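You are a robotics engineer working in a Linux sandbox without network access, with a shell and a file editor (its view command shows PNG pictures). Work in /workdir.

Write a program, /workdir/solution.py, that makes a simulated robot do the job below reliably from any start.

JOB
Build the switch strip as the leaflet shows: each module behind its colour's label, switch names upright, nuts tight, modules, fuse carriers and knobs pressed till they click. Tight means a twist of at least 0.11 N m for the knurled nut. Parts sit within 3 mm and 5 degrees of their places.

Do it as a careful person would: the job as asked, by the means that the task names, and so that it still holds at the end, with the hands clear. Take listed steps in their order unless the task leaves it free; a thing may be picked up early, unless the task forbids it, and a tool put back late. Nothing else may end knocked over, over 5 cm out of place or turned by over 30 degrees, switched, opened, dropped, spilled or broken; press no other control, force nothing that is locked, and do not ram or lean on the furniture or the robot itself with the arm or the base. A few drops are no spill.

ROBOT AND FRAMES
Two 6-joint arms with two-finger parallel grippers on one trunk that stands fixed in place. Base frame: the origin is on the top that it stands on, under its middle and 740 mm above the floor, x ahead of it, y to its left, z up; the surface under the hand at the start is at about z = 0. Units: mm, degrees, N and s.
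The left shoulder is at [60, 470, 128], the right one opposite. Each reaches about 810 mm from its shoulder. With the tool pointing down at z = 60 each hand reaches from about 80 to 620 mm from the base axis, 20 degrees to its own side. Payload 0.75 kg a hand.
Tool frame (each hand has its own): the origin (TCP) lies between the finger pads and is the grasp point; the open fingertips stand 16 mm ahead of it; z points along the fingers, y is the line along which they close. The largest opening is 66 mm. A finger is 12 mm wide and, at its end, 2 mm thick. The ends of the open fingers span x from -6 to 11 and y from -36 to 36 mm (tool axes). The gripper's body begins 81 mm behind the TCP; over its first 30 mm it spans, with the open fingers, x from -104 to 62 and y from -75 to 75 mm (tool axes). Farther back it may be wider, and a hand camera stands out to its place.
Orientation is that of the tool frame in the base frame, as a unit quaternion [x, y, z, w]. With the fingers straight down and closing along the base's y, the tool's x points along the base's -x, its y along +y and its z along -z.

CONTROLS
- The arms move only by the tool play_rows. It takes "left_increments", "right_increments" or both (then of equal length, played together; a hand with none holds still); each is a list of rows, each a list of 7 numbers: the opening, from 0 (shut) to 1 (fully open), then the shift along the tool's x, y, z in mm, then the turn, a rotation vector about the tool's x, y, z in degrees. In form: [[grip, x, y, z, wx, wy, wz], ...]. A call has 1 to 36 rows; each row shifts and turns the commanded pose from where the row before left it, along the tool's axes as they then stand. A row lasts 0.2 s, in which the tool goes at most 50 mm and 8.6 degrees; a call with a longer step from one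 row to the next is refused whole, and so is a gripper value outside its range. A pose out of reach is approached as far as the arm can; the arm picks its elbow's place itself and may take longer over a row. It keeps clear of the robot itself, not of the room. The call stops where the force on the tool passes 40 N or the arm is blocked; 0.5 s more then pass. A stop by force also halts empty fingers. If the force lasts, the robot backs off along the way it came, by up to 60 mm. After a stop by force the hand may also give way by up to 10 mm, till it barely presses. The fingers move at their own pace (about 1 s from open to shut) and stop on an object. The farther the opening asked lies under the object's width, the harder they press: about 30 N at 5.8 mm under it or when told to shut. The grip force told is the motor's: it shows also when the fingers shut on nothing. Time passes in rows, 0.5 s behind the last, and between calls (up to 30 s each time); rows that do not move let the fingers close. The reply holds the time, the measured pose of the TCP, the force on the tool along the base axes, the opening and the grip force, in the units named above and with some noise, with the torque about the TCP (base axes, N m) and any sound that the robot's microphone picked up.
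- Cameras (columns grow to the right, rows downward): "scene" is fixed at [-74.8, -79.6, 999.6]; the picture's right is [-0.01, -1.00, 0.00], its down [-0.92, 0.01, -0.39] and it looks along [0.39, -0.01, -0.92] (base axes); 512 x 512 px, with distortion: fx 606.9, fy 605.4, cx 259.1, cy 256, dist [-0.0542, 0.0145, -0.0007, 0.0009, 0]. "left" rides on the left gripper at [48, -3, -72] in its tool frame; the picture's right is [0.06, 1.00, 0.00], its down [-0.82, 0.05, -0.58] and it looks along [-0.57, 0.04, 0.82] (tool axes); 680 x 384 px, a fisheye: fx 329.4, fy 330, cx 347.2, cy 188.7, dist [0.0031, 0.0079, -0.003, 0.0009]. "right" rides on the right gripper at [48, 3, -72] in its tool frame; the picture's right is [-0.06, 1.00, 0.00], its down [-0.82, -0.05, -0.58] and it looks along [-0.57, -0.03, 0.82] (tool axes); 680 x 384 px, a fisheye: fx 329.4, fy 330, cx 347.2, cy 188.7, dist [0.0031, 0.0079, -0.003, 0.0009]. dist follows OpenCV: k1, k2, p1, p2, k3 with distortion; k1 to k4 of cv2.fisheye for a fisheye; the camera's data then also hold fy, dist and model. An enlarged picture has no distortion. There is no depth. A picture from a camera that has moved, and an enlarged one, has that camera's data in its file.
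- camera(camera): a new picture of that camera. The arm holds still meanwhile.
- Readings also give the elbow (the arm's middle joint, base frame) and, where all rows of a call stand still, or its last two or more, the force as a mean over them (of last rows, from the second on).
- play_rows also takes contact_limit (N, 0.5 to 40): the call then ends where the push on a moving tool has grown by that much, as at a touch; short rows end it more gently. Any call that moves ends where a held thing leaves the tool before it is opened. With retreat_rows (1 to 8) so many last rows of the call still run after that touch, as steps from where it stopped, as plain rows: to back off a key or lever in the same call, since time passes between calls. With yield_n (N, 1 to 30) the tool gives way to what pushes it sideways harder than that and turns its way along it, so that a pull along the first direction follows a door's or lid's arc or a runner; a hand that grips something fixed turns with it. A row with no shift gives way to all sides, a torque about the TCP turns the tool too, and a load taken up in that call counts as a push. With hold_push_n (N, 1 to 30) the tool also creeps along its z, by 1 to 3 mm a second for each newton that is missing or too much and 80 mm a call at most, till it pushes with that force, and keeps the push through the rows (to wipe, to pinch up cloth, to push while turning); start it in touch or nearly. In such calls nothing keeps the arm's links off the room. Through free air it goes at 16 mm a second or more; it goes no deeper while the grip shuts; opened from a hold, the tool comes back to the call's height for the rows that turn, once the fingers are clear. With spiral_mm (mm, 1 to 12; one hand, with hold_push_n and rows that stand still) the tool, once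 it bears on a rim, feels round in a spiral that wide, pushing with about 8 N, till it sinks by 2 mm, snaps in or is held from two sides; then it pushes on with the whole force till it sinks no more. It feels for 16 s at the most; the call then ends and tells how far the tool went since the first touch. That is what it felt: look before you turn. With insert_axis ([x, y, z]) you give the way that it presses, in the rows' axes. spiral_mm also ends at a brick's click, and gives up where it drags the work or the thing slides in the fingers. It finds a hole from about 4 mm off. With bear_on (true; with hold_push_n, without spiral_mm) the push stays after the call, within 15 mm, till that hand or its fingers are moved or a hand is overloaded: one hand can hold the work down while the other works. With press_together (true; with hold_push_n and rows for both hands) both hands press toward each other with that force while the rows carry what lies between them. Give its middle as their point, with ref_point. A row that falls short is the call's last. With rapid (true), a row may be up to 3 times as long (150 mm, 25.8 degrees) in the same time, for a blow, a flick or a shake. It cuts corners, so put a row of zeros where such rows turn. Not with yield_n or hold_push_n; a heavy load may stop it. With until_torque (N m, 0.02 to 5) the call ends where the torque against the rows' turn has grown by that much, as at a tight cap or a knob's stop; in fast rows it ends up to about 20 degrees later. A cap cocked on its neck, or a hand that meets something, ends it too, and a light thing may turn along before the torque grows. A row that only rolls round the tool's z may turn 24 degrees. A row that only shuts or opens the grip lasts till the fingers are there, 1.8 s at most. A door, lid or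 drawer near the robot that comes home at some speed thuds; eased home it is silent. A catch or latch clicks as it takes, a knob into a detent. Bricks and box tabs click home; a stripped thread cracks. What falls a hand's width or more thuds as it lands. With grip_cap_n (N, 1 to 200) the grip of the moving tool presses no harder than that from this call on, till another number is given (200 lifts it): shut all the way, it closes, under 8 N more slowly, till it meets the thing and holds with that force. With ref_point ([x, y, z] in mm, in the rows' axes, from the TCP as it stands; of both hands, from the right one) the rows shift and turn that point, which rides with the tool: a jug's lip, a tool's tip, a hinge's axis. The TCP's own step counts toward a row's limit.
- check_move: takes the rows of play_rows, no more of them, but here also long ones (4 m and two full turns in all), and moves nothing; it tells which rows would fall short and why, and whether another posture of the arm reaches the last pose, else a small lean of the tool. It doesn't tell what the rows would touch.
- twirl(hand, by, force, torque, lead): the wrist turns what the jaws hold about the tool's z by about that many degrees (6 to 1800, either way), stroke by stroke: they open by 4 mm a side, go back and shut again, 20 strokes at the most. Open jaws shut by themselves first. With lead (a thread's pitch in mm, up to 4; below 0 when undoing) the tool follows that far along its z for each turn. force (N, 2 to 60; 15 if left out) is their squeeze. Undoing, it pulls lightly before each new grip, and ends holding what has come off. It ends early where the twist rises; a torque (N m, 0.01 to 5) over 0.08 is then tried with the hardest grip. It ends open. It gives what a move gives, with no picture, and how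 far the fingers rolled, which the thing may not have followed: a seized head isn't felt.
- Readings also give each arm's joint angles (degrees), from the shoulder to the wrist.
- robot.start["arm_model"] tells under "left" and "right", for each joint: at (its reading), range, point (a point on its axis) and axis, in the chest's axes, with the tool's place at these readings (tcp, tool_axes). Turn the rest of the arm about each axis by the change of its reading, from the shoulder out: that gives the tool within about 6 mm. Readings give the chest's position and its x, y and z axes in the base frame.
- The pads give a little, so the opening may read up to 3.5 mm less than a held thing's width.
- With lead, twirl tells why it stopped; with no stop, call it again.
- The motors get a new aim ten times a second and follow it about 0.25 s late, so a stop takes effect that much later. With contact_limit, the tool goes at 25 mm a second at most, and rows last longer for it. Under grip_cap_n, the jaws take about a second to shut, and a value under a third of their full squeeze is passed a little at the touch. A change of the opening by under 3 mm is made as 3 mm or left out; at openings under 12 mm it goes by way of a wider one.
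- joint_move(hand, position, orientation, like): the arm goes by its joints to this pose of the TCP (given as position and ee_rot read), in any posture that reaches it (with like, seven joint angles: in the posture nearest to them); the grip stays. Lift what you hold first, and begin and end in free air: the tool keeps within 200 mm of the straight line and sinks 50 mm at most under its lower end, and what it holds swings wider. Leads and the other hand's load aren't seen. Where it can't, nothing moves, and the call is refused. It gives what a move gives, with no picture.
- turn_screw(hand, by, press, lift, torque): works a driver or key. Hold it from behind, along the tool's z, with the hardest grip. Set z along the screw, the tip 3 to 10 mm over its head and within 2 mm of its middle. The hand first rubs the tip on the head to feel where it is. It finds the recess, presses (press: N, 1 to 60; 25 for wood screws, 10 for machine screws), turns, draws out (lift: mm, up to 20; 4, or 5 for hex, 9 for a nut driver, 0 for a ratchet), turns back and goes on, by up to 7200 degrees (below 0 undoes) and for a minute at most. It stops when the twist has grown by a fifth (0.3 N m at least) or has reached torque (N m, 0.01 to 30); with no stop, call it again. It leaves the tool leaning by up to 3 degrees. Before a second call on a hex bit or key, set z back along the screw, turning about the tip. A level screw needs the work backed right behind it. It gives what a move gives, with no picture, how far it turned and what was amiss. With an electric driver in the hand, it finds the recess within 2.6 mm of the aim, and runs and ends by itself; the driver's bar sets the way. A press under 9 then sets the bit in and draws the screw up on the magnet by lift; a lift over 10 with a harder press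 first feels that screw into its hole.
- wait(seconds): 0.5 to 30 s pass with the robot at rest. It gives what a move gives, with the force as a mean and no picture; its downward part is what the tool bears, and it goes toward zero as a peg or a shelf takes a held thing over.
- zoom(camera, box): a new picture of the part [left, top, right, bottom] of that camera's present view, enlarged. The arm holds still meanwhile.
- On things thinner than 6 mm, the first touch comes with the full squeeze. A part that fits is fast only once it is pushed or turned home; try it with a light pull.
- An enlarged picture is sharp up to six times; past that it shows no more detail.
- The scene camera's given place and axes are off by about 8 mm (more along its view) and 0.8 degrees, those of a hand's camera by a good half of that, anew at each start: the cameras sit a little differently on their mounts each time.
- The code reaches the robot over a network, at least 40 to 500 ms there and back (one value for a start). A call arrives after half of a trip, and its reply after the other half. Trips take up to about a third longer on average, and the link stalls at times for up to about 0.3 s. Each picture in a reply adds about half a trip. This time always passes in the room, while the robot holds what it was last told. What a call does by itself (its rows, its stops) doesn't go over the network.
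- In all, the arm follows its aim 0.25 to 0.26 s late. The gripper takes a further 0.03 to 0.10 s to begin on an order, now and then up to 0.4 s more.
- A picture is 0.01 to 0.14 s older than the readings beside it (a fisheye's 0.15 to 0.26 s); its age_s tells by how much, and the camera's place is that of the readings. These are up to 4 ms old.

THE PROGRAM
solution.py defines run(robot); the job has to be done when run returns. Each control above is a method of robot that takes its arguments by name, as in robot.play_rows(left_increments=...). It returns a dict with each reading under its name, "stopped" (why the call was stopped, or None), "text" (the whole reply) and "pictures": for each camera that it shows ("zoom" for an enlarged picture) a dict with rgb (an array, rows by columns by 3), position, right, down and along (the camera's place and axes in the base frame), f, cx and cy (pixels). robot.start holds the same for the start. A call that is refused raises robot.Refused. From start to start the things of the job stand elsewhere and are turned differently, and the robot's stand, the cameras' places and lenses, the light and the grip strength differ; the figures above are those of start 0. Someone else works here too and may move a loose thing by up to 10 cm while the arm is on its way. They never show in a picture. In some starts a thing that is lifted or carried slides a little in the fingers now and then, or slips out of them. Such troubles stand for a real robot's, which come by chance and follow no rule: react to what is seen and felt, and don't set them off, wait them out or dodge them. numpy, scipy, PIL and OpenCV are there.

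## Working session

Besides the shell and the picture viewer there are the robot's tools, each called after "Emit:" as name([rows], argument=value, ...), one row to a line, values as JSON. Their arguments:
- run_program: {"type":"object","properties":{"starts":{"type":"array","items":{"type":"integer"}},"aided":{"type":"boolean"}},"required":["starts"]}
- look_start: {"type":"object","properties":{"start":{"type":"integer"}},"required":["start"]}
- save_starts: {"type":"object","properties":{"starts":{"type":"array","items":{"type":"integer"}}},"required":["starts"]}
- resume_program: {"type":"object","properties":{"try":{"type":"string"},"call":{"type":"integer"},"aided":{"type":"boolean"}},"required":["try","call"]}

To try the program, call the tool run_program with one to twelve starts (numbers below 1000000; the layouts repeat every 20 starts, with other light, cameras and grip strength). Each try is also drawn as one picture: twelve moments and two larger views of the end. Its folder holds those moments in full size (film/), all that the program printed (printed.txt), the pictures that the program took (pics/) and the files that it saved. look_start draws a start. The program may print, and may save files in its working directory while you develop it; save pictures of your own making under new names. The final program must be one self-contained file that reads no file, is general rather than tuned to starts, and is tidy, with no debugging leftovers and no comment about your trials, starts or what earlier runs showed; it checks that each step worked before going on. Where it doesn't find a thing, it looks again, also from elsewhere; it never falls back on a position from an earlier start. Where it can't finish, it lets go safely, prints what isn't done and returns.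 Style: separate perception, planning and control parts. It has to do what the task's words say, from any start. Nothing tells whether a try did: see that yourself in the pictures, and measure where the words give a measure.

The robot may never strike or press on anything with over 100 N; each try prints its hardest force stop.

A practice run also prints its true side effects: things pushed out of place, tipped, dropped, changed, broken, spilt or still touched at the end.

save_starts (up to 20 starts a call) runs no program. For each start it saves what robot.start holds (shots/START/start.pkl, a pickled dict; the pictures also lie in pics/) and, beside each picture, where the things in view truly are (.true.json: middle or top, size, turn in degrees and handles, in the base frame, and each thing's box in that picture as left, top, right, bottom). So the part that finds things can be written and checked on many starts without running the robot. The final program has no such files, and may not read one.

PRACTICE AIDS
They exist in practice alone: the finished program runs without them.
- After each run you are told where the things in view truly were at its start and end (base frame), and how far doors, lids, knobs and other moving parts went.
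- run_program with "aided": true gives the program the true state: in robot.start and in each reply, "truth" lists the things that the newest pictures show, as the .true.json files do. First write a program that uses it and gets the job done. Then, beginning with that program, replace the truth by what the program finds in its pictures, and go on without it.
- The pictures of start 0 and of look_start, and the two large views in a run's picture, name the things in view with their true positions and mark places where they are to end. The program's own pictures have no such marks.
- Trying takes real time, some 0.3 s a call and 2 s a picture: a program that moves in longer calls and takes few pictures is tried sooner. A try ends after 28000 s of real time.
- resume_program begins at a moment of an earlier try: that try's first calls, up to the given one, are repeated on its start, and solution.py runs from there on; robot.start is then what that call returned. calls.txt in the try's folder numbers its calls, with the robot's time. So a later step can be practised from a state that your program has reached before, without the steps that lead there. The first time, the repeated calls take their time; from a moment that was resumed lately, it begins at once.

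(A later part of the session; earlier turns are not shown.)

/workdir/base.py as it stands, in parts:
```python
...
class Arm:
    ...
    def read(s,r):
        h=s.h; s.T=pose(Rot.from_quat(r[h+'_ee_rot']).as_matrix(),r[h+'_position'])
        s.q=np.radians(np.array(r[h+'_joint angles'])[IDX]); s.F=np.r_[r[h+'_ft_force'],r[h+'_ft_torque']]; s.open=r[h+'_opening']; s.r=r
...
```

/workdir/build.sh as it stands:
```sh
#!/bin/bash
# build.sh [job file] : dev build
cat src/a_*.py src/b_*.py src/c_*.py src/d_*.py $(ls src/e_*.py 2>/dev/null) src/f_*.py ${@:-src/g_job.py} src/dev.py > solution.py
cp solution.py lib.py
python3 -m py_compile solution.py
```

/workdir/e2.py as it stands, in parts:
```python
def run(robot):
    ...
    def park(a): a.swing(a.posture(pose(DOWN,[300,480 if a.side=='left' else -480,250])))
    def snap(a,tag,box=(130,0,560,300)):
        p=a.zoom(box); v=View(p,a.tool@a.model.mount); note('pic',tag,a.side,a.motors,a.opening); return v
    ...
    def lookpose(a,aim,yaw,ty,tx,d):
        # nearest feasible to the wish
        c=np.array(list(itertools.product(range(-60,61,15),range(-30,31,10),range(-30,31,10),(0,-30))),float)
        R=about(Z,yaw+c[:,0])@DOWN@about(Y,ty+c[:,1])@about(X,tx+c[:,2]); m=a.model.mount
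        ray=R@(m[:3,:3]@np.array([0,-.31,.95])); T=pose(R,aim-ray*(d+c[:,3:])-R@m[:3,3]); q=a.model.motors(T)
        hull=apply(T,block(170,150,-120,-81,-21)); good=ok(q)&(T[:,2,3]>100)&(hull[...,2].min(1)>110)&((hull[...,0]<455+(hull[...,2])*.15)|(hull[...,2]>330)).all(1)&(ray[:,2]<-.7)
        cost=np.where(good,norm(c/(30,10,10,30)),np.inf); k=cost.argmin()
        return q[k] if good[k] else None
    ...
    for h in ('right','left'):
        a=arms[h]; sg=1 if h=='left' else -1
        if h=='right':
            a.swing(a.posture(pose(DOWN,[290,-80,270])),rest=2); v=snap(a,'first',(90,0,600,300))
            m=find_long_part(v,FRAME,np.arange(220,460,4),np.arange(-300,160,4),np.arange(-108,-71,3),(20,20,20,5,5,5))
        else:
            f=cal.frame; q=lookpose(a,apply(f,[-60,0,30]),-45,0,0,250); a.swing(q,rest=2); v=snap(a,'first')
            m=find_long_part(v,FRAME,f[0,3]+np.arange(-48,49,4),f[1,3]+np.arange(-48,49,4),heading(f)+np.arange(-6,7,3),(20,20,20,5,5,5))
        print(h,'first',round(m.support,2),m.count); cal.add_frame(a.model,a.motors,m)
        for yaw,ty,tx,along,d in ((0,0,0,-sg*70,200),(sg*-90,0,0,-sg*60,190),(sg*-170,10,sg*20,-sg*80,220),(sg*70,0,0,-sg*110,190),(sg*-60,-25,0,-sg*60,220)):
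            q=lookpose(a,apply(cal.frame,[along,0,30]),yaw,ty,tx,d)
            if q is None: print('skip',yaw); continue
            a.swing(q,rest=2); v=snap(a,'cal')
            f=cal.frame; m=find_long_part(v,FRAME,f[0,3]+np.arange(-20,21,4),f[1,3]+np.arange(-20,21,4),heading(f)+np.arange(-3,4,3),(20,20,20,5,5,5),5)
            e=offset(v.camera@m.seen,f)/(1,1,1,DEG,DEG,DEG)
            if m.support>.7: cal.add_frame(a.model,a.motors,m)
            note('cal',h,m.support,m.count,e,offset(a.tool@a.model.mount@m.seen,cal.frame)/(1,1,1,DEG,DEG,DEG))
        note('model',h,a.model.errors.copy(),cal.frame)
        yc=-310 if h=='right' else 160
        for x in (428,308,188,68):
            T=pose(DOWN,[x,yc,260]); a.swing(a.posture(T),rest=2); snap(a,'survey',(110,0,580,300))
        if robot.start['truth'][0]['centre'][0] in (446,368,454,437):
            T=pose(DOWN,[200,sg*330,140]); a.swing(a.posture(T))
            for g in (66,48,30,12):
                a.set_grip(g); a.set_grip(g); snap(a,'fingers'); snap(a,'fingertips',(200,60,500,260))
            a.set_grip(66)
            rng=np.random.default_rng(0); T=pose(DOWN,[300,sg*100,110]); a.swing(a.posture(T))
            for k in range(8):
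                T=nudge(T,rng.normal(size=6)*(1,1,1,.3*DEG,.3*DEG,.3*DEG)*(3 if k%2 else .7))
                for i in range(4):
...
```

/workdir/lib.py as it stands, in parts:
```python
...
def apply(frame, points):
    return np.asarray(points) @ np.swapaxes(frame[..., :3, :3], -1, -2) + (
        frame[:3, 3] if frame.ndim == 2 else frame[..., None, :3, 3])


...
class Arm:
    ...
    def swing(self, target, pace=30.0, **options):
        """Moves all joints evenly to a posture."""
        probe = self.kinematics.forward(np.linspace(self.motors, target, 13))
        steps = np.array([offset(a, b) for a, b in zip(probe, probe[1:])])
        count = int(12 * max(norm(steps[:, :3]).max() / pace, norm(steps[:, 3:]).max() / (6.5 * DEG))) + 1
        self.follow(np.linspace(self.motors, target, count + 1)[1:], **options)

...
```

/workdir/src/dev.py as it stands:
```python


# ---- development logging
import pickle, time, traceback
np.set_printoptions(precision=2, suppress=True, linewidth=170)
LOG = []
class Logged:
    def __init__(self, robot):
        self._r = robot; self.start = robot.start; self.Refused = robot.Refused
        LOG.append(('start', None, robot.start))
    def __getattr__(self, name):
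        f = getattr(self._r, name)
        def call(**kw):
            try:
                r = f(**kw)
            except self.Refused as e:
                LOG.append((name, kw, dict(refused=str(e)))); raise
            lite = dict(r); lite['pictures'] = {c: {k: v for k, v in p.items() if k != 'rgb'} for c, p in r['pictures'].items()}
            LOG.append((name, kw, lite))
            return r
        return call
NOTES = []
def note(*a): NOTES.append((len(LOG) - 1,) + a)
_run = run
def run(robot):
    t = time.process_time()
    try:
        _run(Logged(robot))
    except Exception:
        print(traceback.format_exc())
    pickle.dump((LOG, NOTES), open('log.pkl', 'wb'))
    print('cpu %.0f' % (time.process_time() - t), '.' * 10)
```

View /workdir/tmp/a.png

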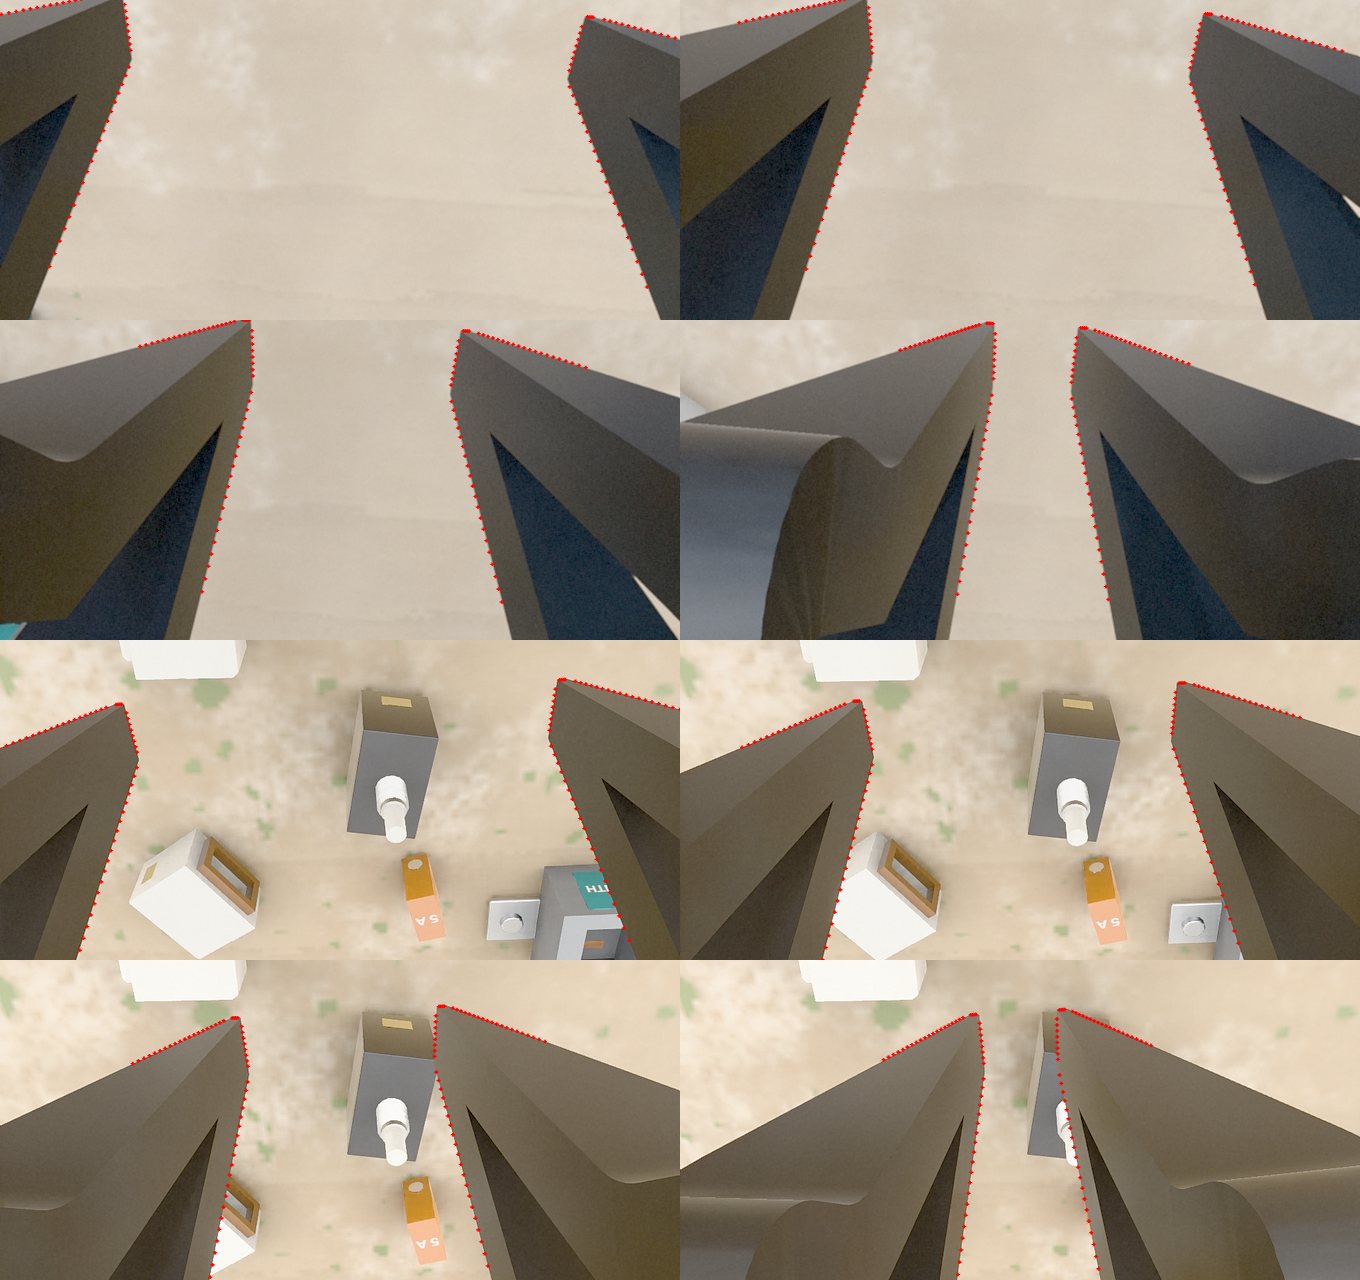

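```bash
cd /workdir
python3 - <<'E'
s=open('e2.py').read()
a=s.index("        if robot.start['truth']"); b=s.index("        park(a)\n    print")
s=s[:a]+"""        a.swing(lookpose(a,apply(cal.frame,[-sg*70,-28,20]),0,-25,0,220),rest=2); snap(a,'labels'); snap(a,'fingertips',(200,60,500,260))
"""+s[b:]
s=s.replace("print(h,'first',round(m.support,2),m.count); ","print(h[0],round(m.support,2),m.count,end=' '); ")
open('e2.py','w').write(s)
E
./build.sh e2.py
```

```text
(no output)
```

Emit:
run_program(starts=[2,3,4,5,6,7,8,9,10], aided=true)

```text
start 2: the program ran to its end; ended at 102 s after 51 calls; force stops 0; side effects: none; picture: runs/009_start2/film.png
truly, at the start (base frame, mm): brass fascia middle [437.0, -6.0, 7.0], turned -99.0 degrees; red switch module middle [389.0, -298.0, 20.0], turned -127.0 degrees; yellow switch module middle [302.0, 136.0, 12.0], turned -5.0 degrees; blue switch module middle [170.0, 167.0, 20.0], turned -59.0 degrees; green switch module middle [231.0, 34.0, 20.0], turned -73.0 degrees; white pilot lamp middle [373.0, -407.0, 12.0], turned 165.0 degrees; orange fuse holder middle [144.0, 94.0, 12.0], turned 67.0 degrees; brown fuse holder middle [155.0, -78.0, 12.0], turned 82.0 degrees; black dimmer module middle [199.0, -350.0, 12.0], turned -41.0 degrees; teal dimmer module middle [432.0, 220.0, 30.0], turned -67.0 degrees; orange fuse carrier middle [309.0, -152.0, 14.0], turned -116.0 degrees; brown fuse carrier middle [233.0, -211.0, 14.0], turned -83.0 degrees; knurled nut middle [300.0, 12.0, 5.0], turned -83.0 degrees; knurled nut middle [296.0, -51.0, 5.0], turned -99.0 degrees; dimmer knob middle [237.0, -144.0, 9.0], turned 79.0 degrees; dimmer knob middle [231.0, -90.0, 9.0], turned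 -78.0 degrees
truly, at the end (base frame, mm): brass fascia middle [437.0, -6.0, 7.0], turned -99.0 degrees; red switch module middle [389.0, -298.0, 20.0], turned -127.0 degrees; yellow switch module middle [302.0, 136.0, 12.0], turned -5.0 degrees; blue switch module middle [170.0, 167.0, 20.0], turned -59.0 degrees; green switch module middle [231.0, 34.0, 20.0], turned -73.0 degrees; white pilot lamp middle [373.0, -407.0, 12.0], turned 165.0 degrees; orange fuse holder middle [144.0, 94.0, 12.0], turned 67.0 degrees; brown fuse holder middle [155.0, -78.0, 12.0], turned 82.0 degrees; black dimmer module middle [199.0, -350.0, 12.0], turned -41.0 degrees; teal dimmer module middle [432.0, 220.0, 30.0], turned -67.0 degrees; orange fuse carrier middle [309.0, -152.0, 14.0], turned -116.0 degrees; brown fuse carrier middle [233.0, -211.0, 14.0], turned -83.0 degrees; knurled nut middle [300.0, 12.0, 5.0], turned -83.0 degrees; knurled nut middle [296.0, -51.0, 5.0], turned -99.0 degrees; dimmer knob middle [237.0, -144.0, 9.0], turned 79.0 degrees; dimmer knob middle [231.0, -90.0, 9.0], turned -78.0 degrees
r 0.94 806 l 0.82 728 [ 344.92 -100.74    0.  ] -90.08726997548415
cpu 4 ..........

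start 3: the program ran to its end; ended at 106 s after 51 calls; force stops 0; side effects: none; picture: runs/009_start3/film.png
truly, at the start (base frame, mm): brass fascia middle [472.0, 59.0, 7.0], turned -99.0 degrees; red switch module middle [345.0, -424.0, 20.0], turned -94.0 degrees; yellow switch module middle [371.0, 145.0, 12.0], turned 76.0 degrees; blue switch module middle [289.0, 233.0, 20.0], turned -84.0 degrees; green switch module middle [281.0, 61.0, 12.0], turned 165.0 degrees; white pilot lamp middle [352.0, -533.0, 12.0], turned -105.0 degrees; orange fuse holder middle [284.0, -35.0, 12.0], turned -2.0 degrees; brown fuse holder middle [457.0, -449.0, 12.0], turned 97.0 degrees; black dimmer module middle [228.0, -331.0, 30.0], turned -94.0 degrees; teal dimmer module middle [254.0, 134.0, 30.0], turned -94.0 degrees; orange fuse carrier middle [144.0, -147.0, 6.0], turned -36.0 degrees; brown fuse carrier middle [227.0, -150.0, 14.0], turned -56.0 degrees; knurled nut middle [226.0, -40.0, 5.0], turned -87.0 degrees; knurled nut middle [293.0, -113.0, 5.0], turned -108.0 degrees; dimmer knob middle [304.0, -172.0, 9.0], turned -80.0 degrees; dimmer knob middle [195.0, -88.0, 9.0], turned -69.0 degrees
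truly, at the end (base frame, mm): brass fascia middle [472.0, 59.0, 7.0], turned -99.0 degrees; red switch module middle [345.0, -424.0, 20.0], turned -94.0 degrees; yellow switch module middle [371.0, 145.0, 12.0], turned 76.0 degrees; blue switch module middle [289.0, 233.0, 20.0], turned -84.0 degrees; green switch module middle [281.0, 61.0, 12.0], turned 165.0 degrees; white pilot lamp middle [352.0, -533.0, 12.0], turned -105.0 degrees; orange fuse holder middle [284.0, -35.0, 12.0], turned -2.0 degrees; brown fuse holder middle [457.0, -449.0, 12.0], turned 97.0 degrees; black dimmer module middle [228.0, -331.0, 30.0], turned -94.0 degrees; teal dimmer module middle [254.0, 134.0, 30.0], turned -94.0 degrees; orange fuse carrier middle [144.0, -147.0, 6.0], turned -36.0 degrees; brown fuse carrier middle [227.0, -150.0, 14.0], turned -56.0 degrees; knurled nut middle [226.0, -40.0, 5.0], turned -87.0 degrees; knurled nut middle [293.0, -113.0, 5.0], turned -108.0 degrees; dimmer knob middle [304.0, -172.0, 9.0], turned -80.0 degrees; dimmer knob middle [195.0, -88.0, 9.0], turned -69.0 degrees
r 0.93 806 l 0.86 724 [345.64 -99.83  -0.  ] -90.09029239583815
cpu 4 ..........

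start 4: the program ran to its end; ended at 113 s after 51 calls; force stops 0; side effects: none; picture: runs/009_start4/film.png
truly, at the start (base frame, mm): brass fascia middle [368.0, -152.0, 7.0], turned -90.0 degrees; red switch module middle [328.0, -454.0, 20.0], turned -116.0 degrees; yellow switch module middle [290.0, 80.0, 20.0], turned -52.0 degrees; blue switch module middle [211.0, 111.0, 20.0], turned -99.0 degrees; green switch module middle [188.0, 9.0, 20.0], turned -102.0 degrees; white pilot lamp middle [81.0, -310.0, 12.0], turned 49.0 degrees; orange fuse holder middle [353.0, 265.0, 12.0], turned 87.0 degrees; brown fuse holder middle [221.0, -426.0, 12.0], turned 9.0 degrees; black dimmer module middle [338.0, -373.0, 30.0], turned -115.0 degrees; teal dimmer module middle [389.0, 163.0, 30.0], turned -74.0 degrees; orange fuse carrier middle [215.0, -335.0, 14.0], turned -66.0 degrees; brown fuse carrier middle [113.0, -154.0, 6.0], turned 82.0 degrees; knurled nut middle [230.0, -44.0, 5.0], turned -68.0 degrees; knurled nut middle [201.0, -196.0, 5.0], turned -97.0 degrees; dimmer knob middle [252.0, -192.0, 9.0], turned -138.0 degrees; dimmer knob middle [163.0, -106.0, 9.0], turned 128.0 degrees
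truly, at the end (base frame, mm): brass fascia middle [368.0, -152.0, 7.0], turned -90.0 degrees; red switch module middle [328.0, -454.0, 20.0], turned -116.0 degrees; yellow switch module middle [290.0, 80.0, 20.0], turned -52.0 degrees; blue switch module middle [211.0, 111.0, 20.0], turned -99.0 degrees; green switch module middle [188.0, 9.0, 20.0], turned -102.0 degrees; white pilot lamp middle [81.0, -310.0, 12.0], turned 49.0 degrees; orange fuse holder middle [353.0, 265.0, 12.0], turned 87.0 degrees; brown fuse holder middle [221.0, -426.0, 12.0], turned 9.0 degrees; black dimmer module middle [338.0, -373.0, 30.0], turned -115.0 degrees; teal dimmer module middle [389.0, 163.0, 30.0], turned -74.0 degrees; orange fuse carrier middle [215.0, -335.0, 14.0], turned -66.0 degrees; brown fuse carrier middle [113.0, -154.0, 6.0], turned 82.0 degrees; knurled nut middle [230.0, -44.0, 5.0], turned -68.0 degrees; knurled nut middle [201.0, -196.0, 5.0], turned -97.0 degrees; dimmer knob middle [252.0, -192.0, 9.0], turned -138.0 degrees; dimmer knob middle [163.0, -106.0, 9.0], turned 128.0 degrees
r 0.98 798 l 0.87 724 [ 295.85 -147.81    0.  ] -89.95052945176677
cpu 4 ..........

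start 5: the program ran to its end; ended at 134 s after 51 calls; force stops 0; side effects: none; picture: runs/009_start5/film.png
truly, at the start (base frame, mm): brass fascia middle [375.0, -146.0, 7.0], turned -96.0 degrees; red switch module middle [291.0, -409.0, 20.0], turned -98.0 degrees; yellow switch module middle [281.0, 106.0, 12.0], turned -5.0 degrees; blue switch module middle [200.0, 170.0, 20.0], turned -65.0 degrees; green switch module middle [109.0, -86.0, 12.0], turned -21.0 degrees; white pilot lamp middle [387.0, -426.0, 12.0], turned -121.0 degrees; orange fuse holder middle [96.0, 56.0, 12.0], turned 57.0 degrees; brown fuse holder middle [144.0, -253.0, 12.0], turned 78.0 degrees; black dimmer module middle [218.0, -480.0, 12.0], turned 132.0 degrees; teal dimmer module middle [283.0, 187.0, 12.0], turned 143.0 degrees; orange fuse carrier middle [121.0, -198.0, 6.0], turned 96.0 degrees; brown fuse carrier middle [259.0, -254.0, 14.0], turned -65.0 degrees; knurled nut middle [160.0, -145.0, 5.0], turned -114.0 degrees; knurled nut middle [219.0, -99.0, 5.0], turned -78.0 degrees; dimmer knob middle [257.0, -201.0, 9.0], turned -97.0 degrees; dimmer knob middle [181.0, -36.0, 9.0], turned -113.0 degrees
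truly, at the end (base frame, mm): brass fascia middle [375.0, -146.0, 7.0], turned -96.0 degrees; red switch module middle [291.0, -409.0, 20.0], turned -98.0 degrees; yellow switch module middle [281.0, 106.0, 12.0], turned -5.0 degrees; blue switch module middle [200.0, 170.0, 20.0], turned -65.0 degrees; green switch module middle [109.0, -86.0, 12.0], turned -21.0 degrees; white pilot lamp middle [387.0, -426.0, 12.0], turned -121.0 degrees; brown fuse holder middle [144.0, -253.0, 12.0], turned 78.0 degrees; black dimmer module middle [218.0, -480.0, 12.0], turned 132.0 degrees; teal dimmer module middle [283.0, 187.0, 12.0], turned 143.0 degrees; orange fuse carrier middle [121.0, -198.0, 6.0], turned 96.0 degrees; brown fuse carrier middle [259.0, -254.0, 14.0], turned -65.0 degrees; knurled nut middle [160.0, -145.0, 5.0], turned -114.0 degrees; knurled nut middle [219.0, -99.0, 5.0], turned -78.0 degrees; dimmer knob middle [257.0, -201.0, 9.0], turned -97.0 degrees; dimmer knob middle [181.0, -36.0, 9.0], turned -113.0 degrees
r 0.98 794 l 0.86 728 [ 299.96 -150.53    0.  ] -90.42458916455824
cpu 4 ..........

start 6: the program ran to its end; ended at 109 s after 51 calls; force stops 0; side effects: none; picture: runs/009_start6/film.png
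truly, at the start (base frame, mm): brass fascia middle [419.0, -285.0, 7.0], turned 96.0 degrees; red switch module middle [249.0, -363.0, 20.0], turned -118.0 degrees; yellow switch module middle [276.0, 205.0, 20.0], turned -100.0 degrees; blue switch module middle [333.0, 294.0, 20.0], turned -99.0 degrees; green switch module middle [184.0, 144.0, 12.0], turned 162.0 degrees; white pilot lamp middle [116.0, -85.0, 12.0], turned 58.0 degrees; orange fuse holder middle [74.0, 105.0, 12.0], turned 135.0 degrees; brown fuse holder middle [318.0, -300.0, 12.0], turned -89.0 degrees; black dimmer module middle [146.0, -278.0, 30.0], turned -57.0 degrees; teal dimmer module middle [390.0, 135.0, 30.0], turned -124.0 degrees; orange fuse carrier middle [226.0, -260.0, 14.0], turned -91.0 degrees; brown fuse carrier middle [179.0, -101.0, 14.0], turned -124.0 degrees; knurled nut middle [237.0, 18.0, 5.0], turned -92.0 degrees; knurled nut middle [185.0, -34.0, 5.0], turned -57.0 degrees; dimmer knob middle [223.0, -110.0, 9.0], turned -92.0 degrees; dimmer knob middle [177.0, 50.0, 9.0], turned -87.0 degrees
truly, at the end (base frame, mm): brass fascia middle [419.0, -285.0, 7.0], turned 96.0 degrees; red switch module middle [249.0, -363.0, 20.0], turned -118.0 degrees; yellow switch module middle [276.0, 205.0, 20.0], turned -100.0 degrees; blue switch module middle [333.0, 294.0, 20.0], turned -99.0 degrees; green switch module middle [184.0, 144.0, 12.0], turned 162.0 degrees; white pilot lamp middle [116.0, -85.0, 12.0], turned 58.0 degrees; orange fuse holder middle [74.0, 105.0, 12.0], turned 135.0 degrees; brown fuse holder middle [318.0, -300.0, 12.0], turned -89.0 degrees; black dimmer module middle [146.0, -278.0, 30.0], turned -57.0 degrees; teal dimmer module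 middle [390.0, 135.0, 30.0], turned -124.0 degrees; orange fuse carrier middle [226.0, -260.0, 14.0], turned -91.0 degrees; brown fuse carrier middle [179.0, -101.0, 14.0], turned -124.0 degrees; knurled nut middle [237.0, 18.0, 5.0], turned -92.0 degrees; knurled nut middle [185.0, -34.0, 5.0], turned -57.0 degrees; dimmer knob middle [223.0, -110.0, 9.0], turned -92.0 degrees; dimmer knob middle [177.0, 50.0, 9.0], turned -87.0 degrees
r 0.98 808 l 0.92 746 [294.51 -53.61  -0.  ] -90.47133834957035
cpu 4 ..........

start 7: the program ran to its end; ended at 104 s after 51 calls; force stops 0; side effects: none; picture: runs/009_start7/film.png
truly, at the start (base frame, mm): brass fascia middle [404.0, 88.0, 7.0], turned -89.0 degrees; red switch module middle [381.0, -456.0, 20.0], turned -61.0 degrees; yellow switch module middle [310.0, 87.0, 20.0], turned -99.0 degrees; blue switch module middle [176.0, 77.0, 20.0], turned -127.0 degrees; green switch module middle [152.0, -65.0, 20.0], turned -87.0 degrees; white pilot lamp middle [309.0, -484.0, 12.0], turned 97.0 degrees; orange fuse holder middle [246.0, 85.0, 12.0], turned 127.0 degrees; brown fuse holder middle [431.0, -217.0, 12.0], turned -141.0 degrees; black dimmer module middle [147.0, -329.0, 30.0], turned -114.0 degrees; teal dimmer module middle [307.0, 164.0, 12.0], turned -22.0 degrees; orange fuse carrier middle [162.0, -251.0, 6.0], turned 83.0 degrees; brown fuse carrier middle [252.0, -244.0, 14.0], turned -116.0 degrees; knurled nut middle [194.0, -174.0, 5.0], turned -102.0 degrees; knurled nut middle [212.0, -92.0, 5.0], turned -100.0 degrees; dimmer knob middle [254.0, -194.0, 9.0], turned -117.0 degrees; dimmer knob middle [155.0, -120.0, 9.0], turned -115.0 degrees
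truly, at the end (base frame, mm): brass fascia middle [404.0, 88.0, 7.0], turned -89.0 degrees; red switch module middle [381.0, -456.0, 20.0], turned -61.0 degrees; yellow switch module middle [310.0, 87.0, 20.0], turned -99.0 degrees; blue switch module middle [176.0, 77.0, 20.0], turned -127.0 degrees; green switch module middle [152.0, -65.0, 20.0], turned -87.0 degrees; white pilot lamp middle [309.0, -484.0, 12.0], turned 97.0 degrees; orange fuse holder middle [246.0, 85.0, 12.0], turned 127.0 degrees; brown fuse holder middle [431.0, -217.0, 12.0], turned -141.0 degrees; black dimmer module middle [147.0, -329.0, 30.0], turned -114.0 degrees; teal dimmer module middle [307.0, 164.0, 12.0], turned -22.0 degrees; orange fuse carrier middle [162.0, -251.0, 6.0], turned 83.0 degrees; brown fuse carrier middle [252.0, -244.0, 14.0], turned -116.0 degrees; knurled nut middle [194.0, -174.0, 5.0], turned -102.0 degrees; knurled nut middle [212.0, -92.0, 5.0], turned -100.0 degrees; dimmer knob middle [254.0, -194.0, 9.0], turned -117.0 degrees; dimmer knob middle [155.0, -120.0, 9.0], turned -115.0 degrees
r 0.98 792 l 0.81 728 [ 301.12 -151.07    0.  ] -90.05918211206374
cpu 4 ..........

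start 8: the program ran to its end; ended at 117 s after 51 calls; force stops 0; side effects: none; picture: runs/009_start8/film.png
truly, at the start (base frame, mm): brass fascia middle [412.0, -386.0, 7.0], turned -88.0 degrees; red switch module middle [232.0, -458.0, 20.0], turned -66.0 degrees; yellow switch module middle [373.0, -16.0, 12.0], turned 108.0 degrees; blue switch module middle [168.0, 110.0, 20.0], turned -120.0 degrees; green switch module middle [308.0, 81.0, 12.0], turned 22.0 degrees; white pilot lamp middle [99.0, -236.0, 12.0], turned -136.0 degrees; orange fuse holder middle [400.0, 148.0, 12.0], turned -17.0 degrees; brown fuse holder middle [83.0, -155.0, 12.0], turned -177.0 degrees; black dimmer module middle [187.0, -364.0, 30.0], turned -74.0 degrees; teal dimmer module middle [272.0, 166.0, 30.0], turned -65.0 degrees; orange fuse carrier middle [240.0, -351.0, 14.0], turned -93.0 degrees; brown fuse carrier middle [215.0, -229.0, 14.0], turned -65.0 degrees; knurled nut middle [353.0, -91.0, 5.0], turned -78.0 degrees; knurled nut middle [197.0, -88.0, 5.0], turned -66.0 degrees; dimmer knob middle [361.0, -168.0, 9.0], turned 179.0 degrees; dimmer knob middle [210.0, -180.0, 9.0], turned -92.0 degrees
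truly, at the end (base frame, mm): brass fascia middle [412.0, -386.0, 7.0], turned -88.0 degrees; red switch module middle [232.0, -458.0, 20.0], turned -66.0 degrees; yellow switch module middle [373.0, -16.0, 12.0], turned 108.0 degrees; blue switch module middle [168.0, 110.0, 20.0], turned -120.0 degrees; green switch module middle [308.0, 81.0, 12.0], turned 22.0 degrees; white pilot lamp middle [99.0, -236.0, 12.0], turned -136.0 degrees; orange fuse holder middle [400.0, 148.0, 12.0], turned -17.0 degrees; brown fuse holder middle [83.0, -155.0, 12.0], turned -177.0 degrees; black dimmer module middle [187.0, -364.0, 30.0], turned -74.0 degrees; teal dimmer module middle [272.0, 166.0, 30.0], turned -65.0 degrees; orange fuse carrier middle [240.0, -351.0, 14.0], turned -93.0 degrees; brown fuse carrier middle [215.0, -229.0, 14.0], turned -65.0 degrees; knurled nut middle [353.0, -91.0, 5.0], turned -78.0 degrees; knurled nut middle [197.0, -88.0, 5.0], turned -66.0 degrees; dimmer knob middle [361.0, -168.0, 9.0], turned 179.0 degrees; dimmer knob middle [210.0, -180.0, 9.0], turned -92.0 degrees
r 0.98 798 l 0.8 724 [ 302.86 -150.39   -0.  ] -90.12921523731289
cpu 4 ..........

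start 9: the program ran to its end; ended at 106 s after 51 calls; force stops 0; side effects: none; picture: runs/009_start9/film.png
truly, at the start (base frame, mm): brass fascia middle [389.0, -220.0, 7.0], turned 93.0 degrees; red switch module middle [297.0, -328.0, 20.0], turned -67.0 degrees; yellow switch module middle [375.0, 37.0, 20.0], turned -55.0 degrees; blue switch module middle [135.0, 78.0, 20.0], turned -113.0 degrees; green switch module middle [207.0, 63.0, 12.0], turned -32.0 degrees; white pilot lamp middle [169.0, -336.0, 12.0], turned 173.0 degrees; orange fuse holder middle [355.0, 126.0, 12.0], turned 26.0 degrees; brown fuse holder middle [229.0, -470.0, 12.0], turned 67.0 degrees; black dimmer module middle [232.0, -320.0, 30.0], turned -105.0 degrees; teal dimmer module middle [292.0, 174.0, 30.0], turned -117.0 degrees; orange fuse carrier middle [127.0, -165.0, 6.0], turned 96.0 degrees; brown fuse carrier middle [226.0, -261.0, 14.0], turned -68.0 degrees; knurled nut middle [193.0, -12.0, 5.0], turned -73.0 degrees; knurled nut middle [244.0, -47.0, 5.0], turned 73.0 degrees; dimmer knob middle [241.0, -127.0, 9.0], turned -78.0 degrees; dimmer knob middle [161.0, -113.0, 9.0], turned -109.0 degrees
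truly, at the end (base frame, mm): brass fascia middle [389.0, -220.0, 7.0], turned 93.0 degrees; red switch module middle [297.0, -328.0, 20.0], turned -67.0 degrees; yellow switch module middle [375.0, 37.0, 20.0], turned -55.0 degrees; blue switch module middle [135.0, 78.0, 20.0], turned -113.0 degrees; green switch module middle [207.0, 63.0, 12.0], turned -32.0 degrees; white pilot lamp middle [169.0, -336.0, 12.0], turned 173.0 degrees; orange fuse holder middle [355.0, 126.0, 12.0], turned 26.0 degrees; brown fuse holder middle [229.0, -470.0, 12.0], turned 67.0 degrees; black dimmer module middle [232.0, -320.0, 30.0], turned -105.0 degrees; teal dimmer module middle [292.0, 174.0, 30.0], turned -117.0 degrees; orange fuse carrier middle [127.0, -165.0, 6.0], turned 96.0 degrees; brown fuse carrier middle [226.0, -261.0, 14.0], turned -68.0 degrees; knurled nut middle [193.0, -12.0, 5.0], turned -73.0 degrees; knurled nut middle [244.0, -47.0, 5.0], turned 73.0 degrees; dimmer knob middle [241.0, -127.0, 9.0], turned -78.0 degrees; dimmer knob middle [161.0, -113.0, 9.0], turned -109.0 degrees
r 0.98 808 l 0.95 746 [ 307.49 -100.93    0.  ] -89.99650078157633
cpu 4 ..........

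start 10: the program ran to its end; ended at 102 s after 51 calls; force stops 0; side effects: none; picture: runs/009_start10/film.png
truly, at the start (base frame, mm): brass fascia middle [382.0, -158.0, 7.0], turned 83.0 degrees; red switch module middle [191.0, -370.0, 20.0], turned -78.0 degrees; yellow switch module middle [442.0, 79.0, 20.0], turned -110.0 degrees; blue switch module middle [278.0, 232.0, 20.0], turned -119.0 degrees; green switch module middle [226.0, 54.0, 20.0], turned -61.0 degrees; white pilot lamp middle [64.0, -208.0, 12.0], turned -167.0 degrees; orange fuse holder middle [322.0, 297.0, 12.0], turned -172.0 degrees; brown fuse holder middle [106.0, 40.0, 12.0], turned -141.0 degrees; black dimmer module middle [250.0, -372.0, 30.0], turned -101.0 degrees; teal dimmer module middle [328.0, 178.0, 30.0], turned -88.0 degrees; orange fuse carrier middle [256.0, -284.0, 6.0], turned -9.0 degrees; brown fuse carrier middle [180.0, -181.0, 14.0], turned -103.0 degrees; knurled nut middle [148.0, -129.0, 5.0], turned -88.0 degrees; knurled nut middle [256.0, -73.0, 5.0], turned -60.0 degrees; dimmer knob middle [208.0, -127.0, 9.0], turned -163.0 degrees; dimmer knob middle [165.0, -74.0, 9.0], turned -114.0 degrees
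truly, at the end (base frame, mm): brass fascia middle [382.0, -158.0, 7.0], turned 83.0 degrees; red switch module middle [191.0, -370.0, 20.0], turned -78.0 degrees; yellow switch module middle [442.0, 79.0, 20.0], turned -110.0 degrees; blue switch module middle [278.0, 232.0, 20.0], turned -119.0 degrees; green switch module middle [226.0, 54.0, 20.0], turned -61.0 degrees; white pilot lamp middle [64.0, -208.0, 12.0], turned -167.0 degrees; orange fuse holder middle [322.0, 297.0, 12.0], turned -172.0 degrees; brown fuse holder middle [106.0, 40.0, 12.0], turned -141.0 degrees; black dimmer module middle [250.0, -372.0, 30.0], turned -101.0 degrees; teal dimmer module middle [328.0, 178.0, 30.0], turned -88.0 degrees; orange fuse carrier middle [256.0, -284.0, 6.0], turned -9.0 degrees; brown fuse carrier middle [180.0, -181.0, 14.0], turned -103.0 degrees; knurled nut middle [148.0, -129.0, 5.0], turned -88.0 degrees; knurled nut middle [256.0, -73.0, 5.0], turned -60.0 degrees; dimmer knob middle [208.0, -127.0, 9.0], turned -163.0 degrees; dimmer knob middle [165.0, -74.0, 9.0], turned -114.0 degrees
r 0.99 806 l 0.83 728 [ 300.45 -101.94   -0.  ] -90.42505780992923
cpu 4 ..........
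```

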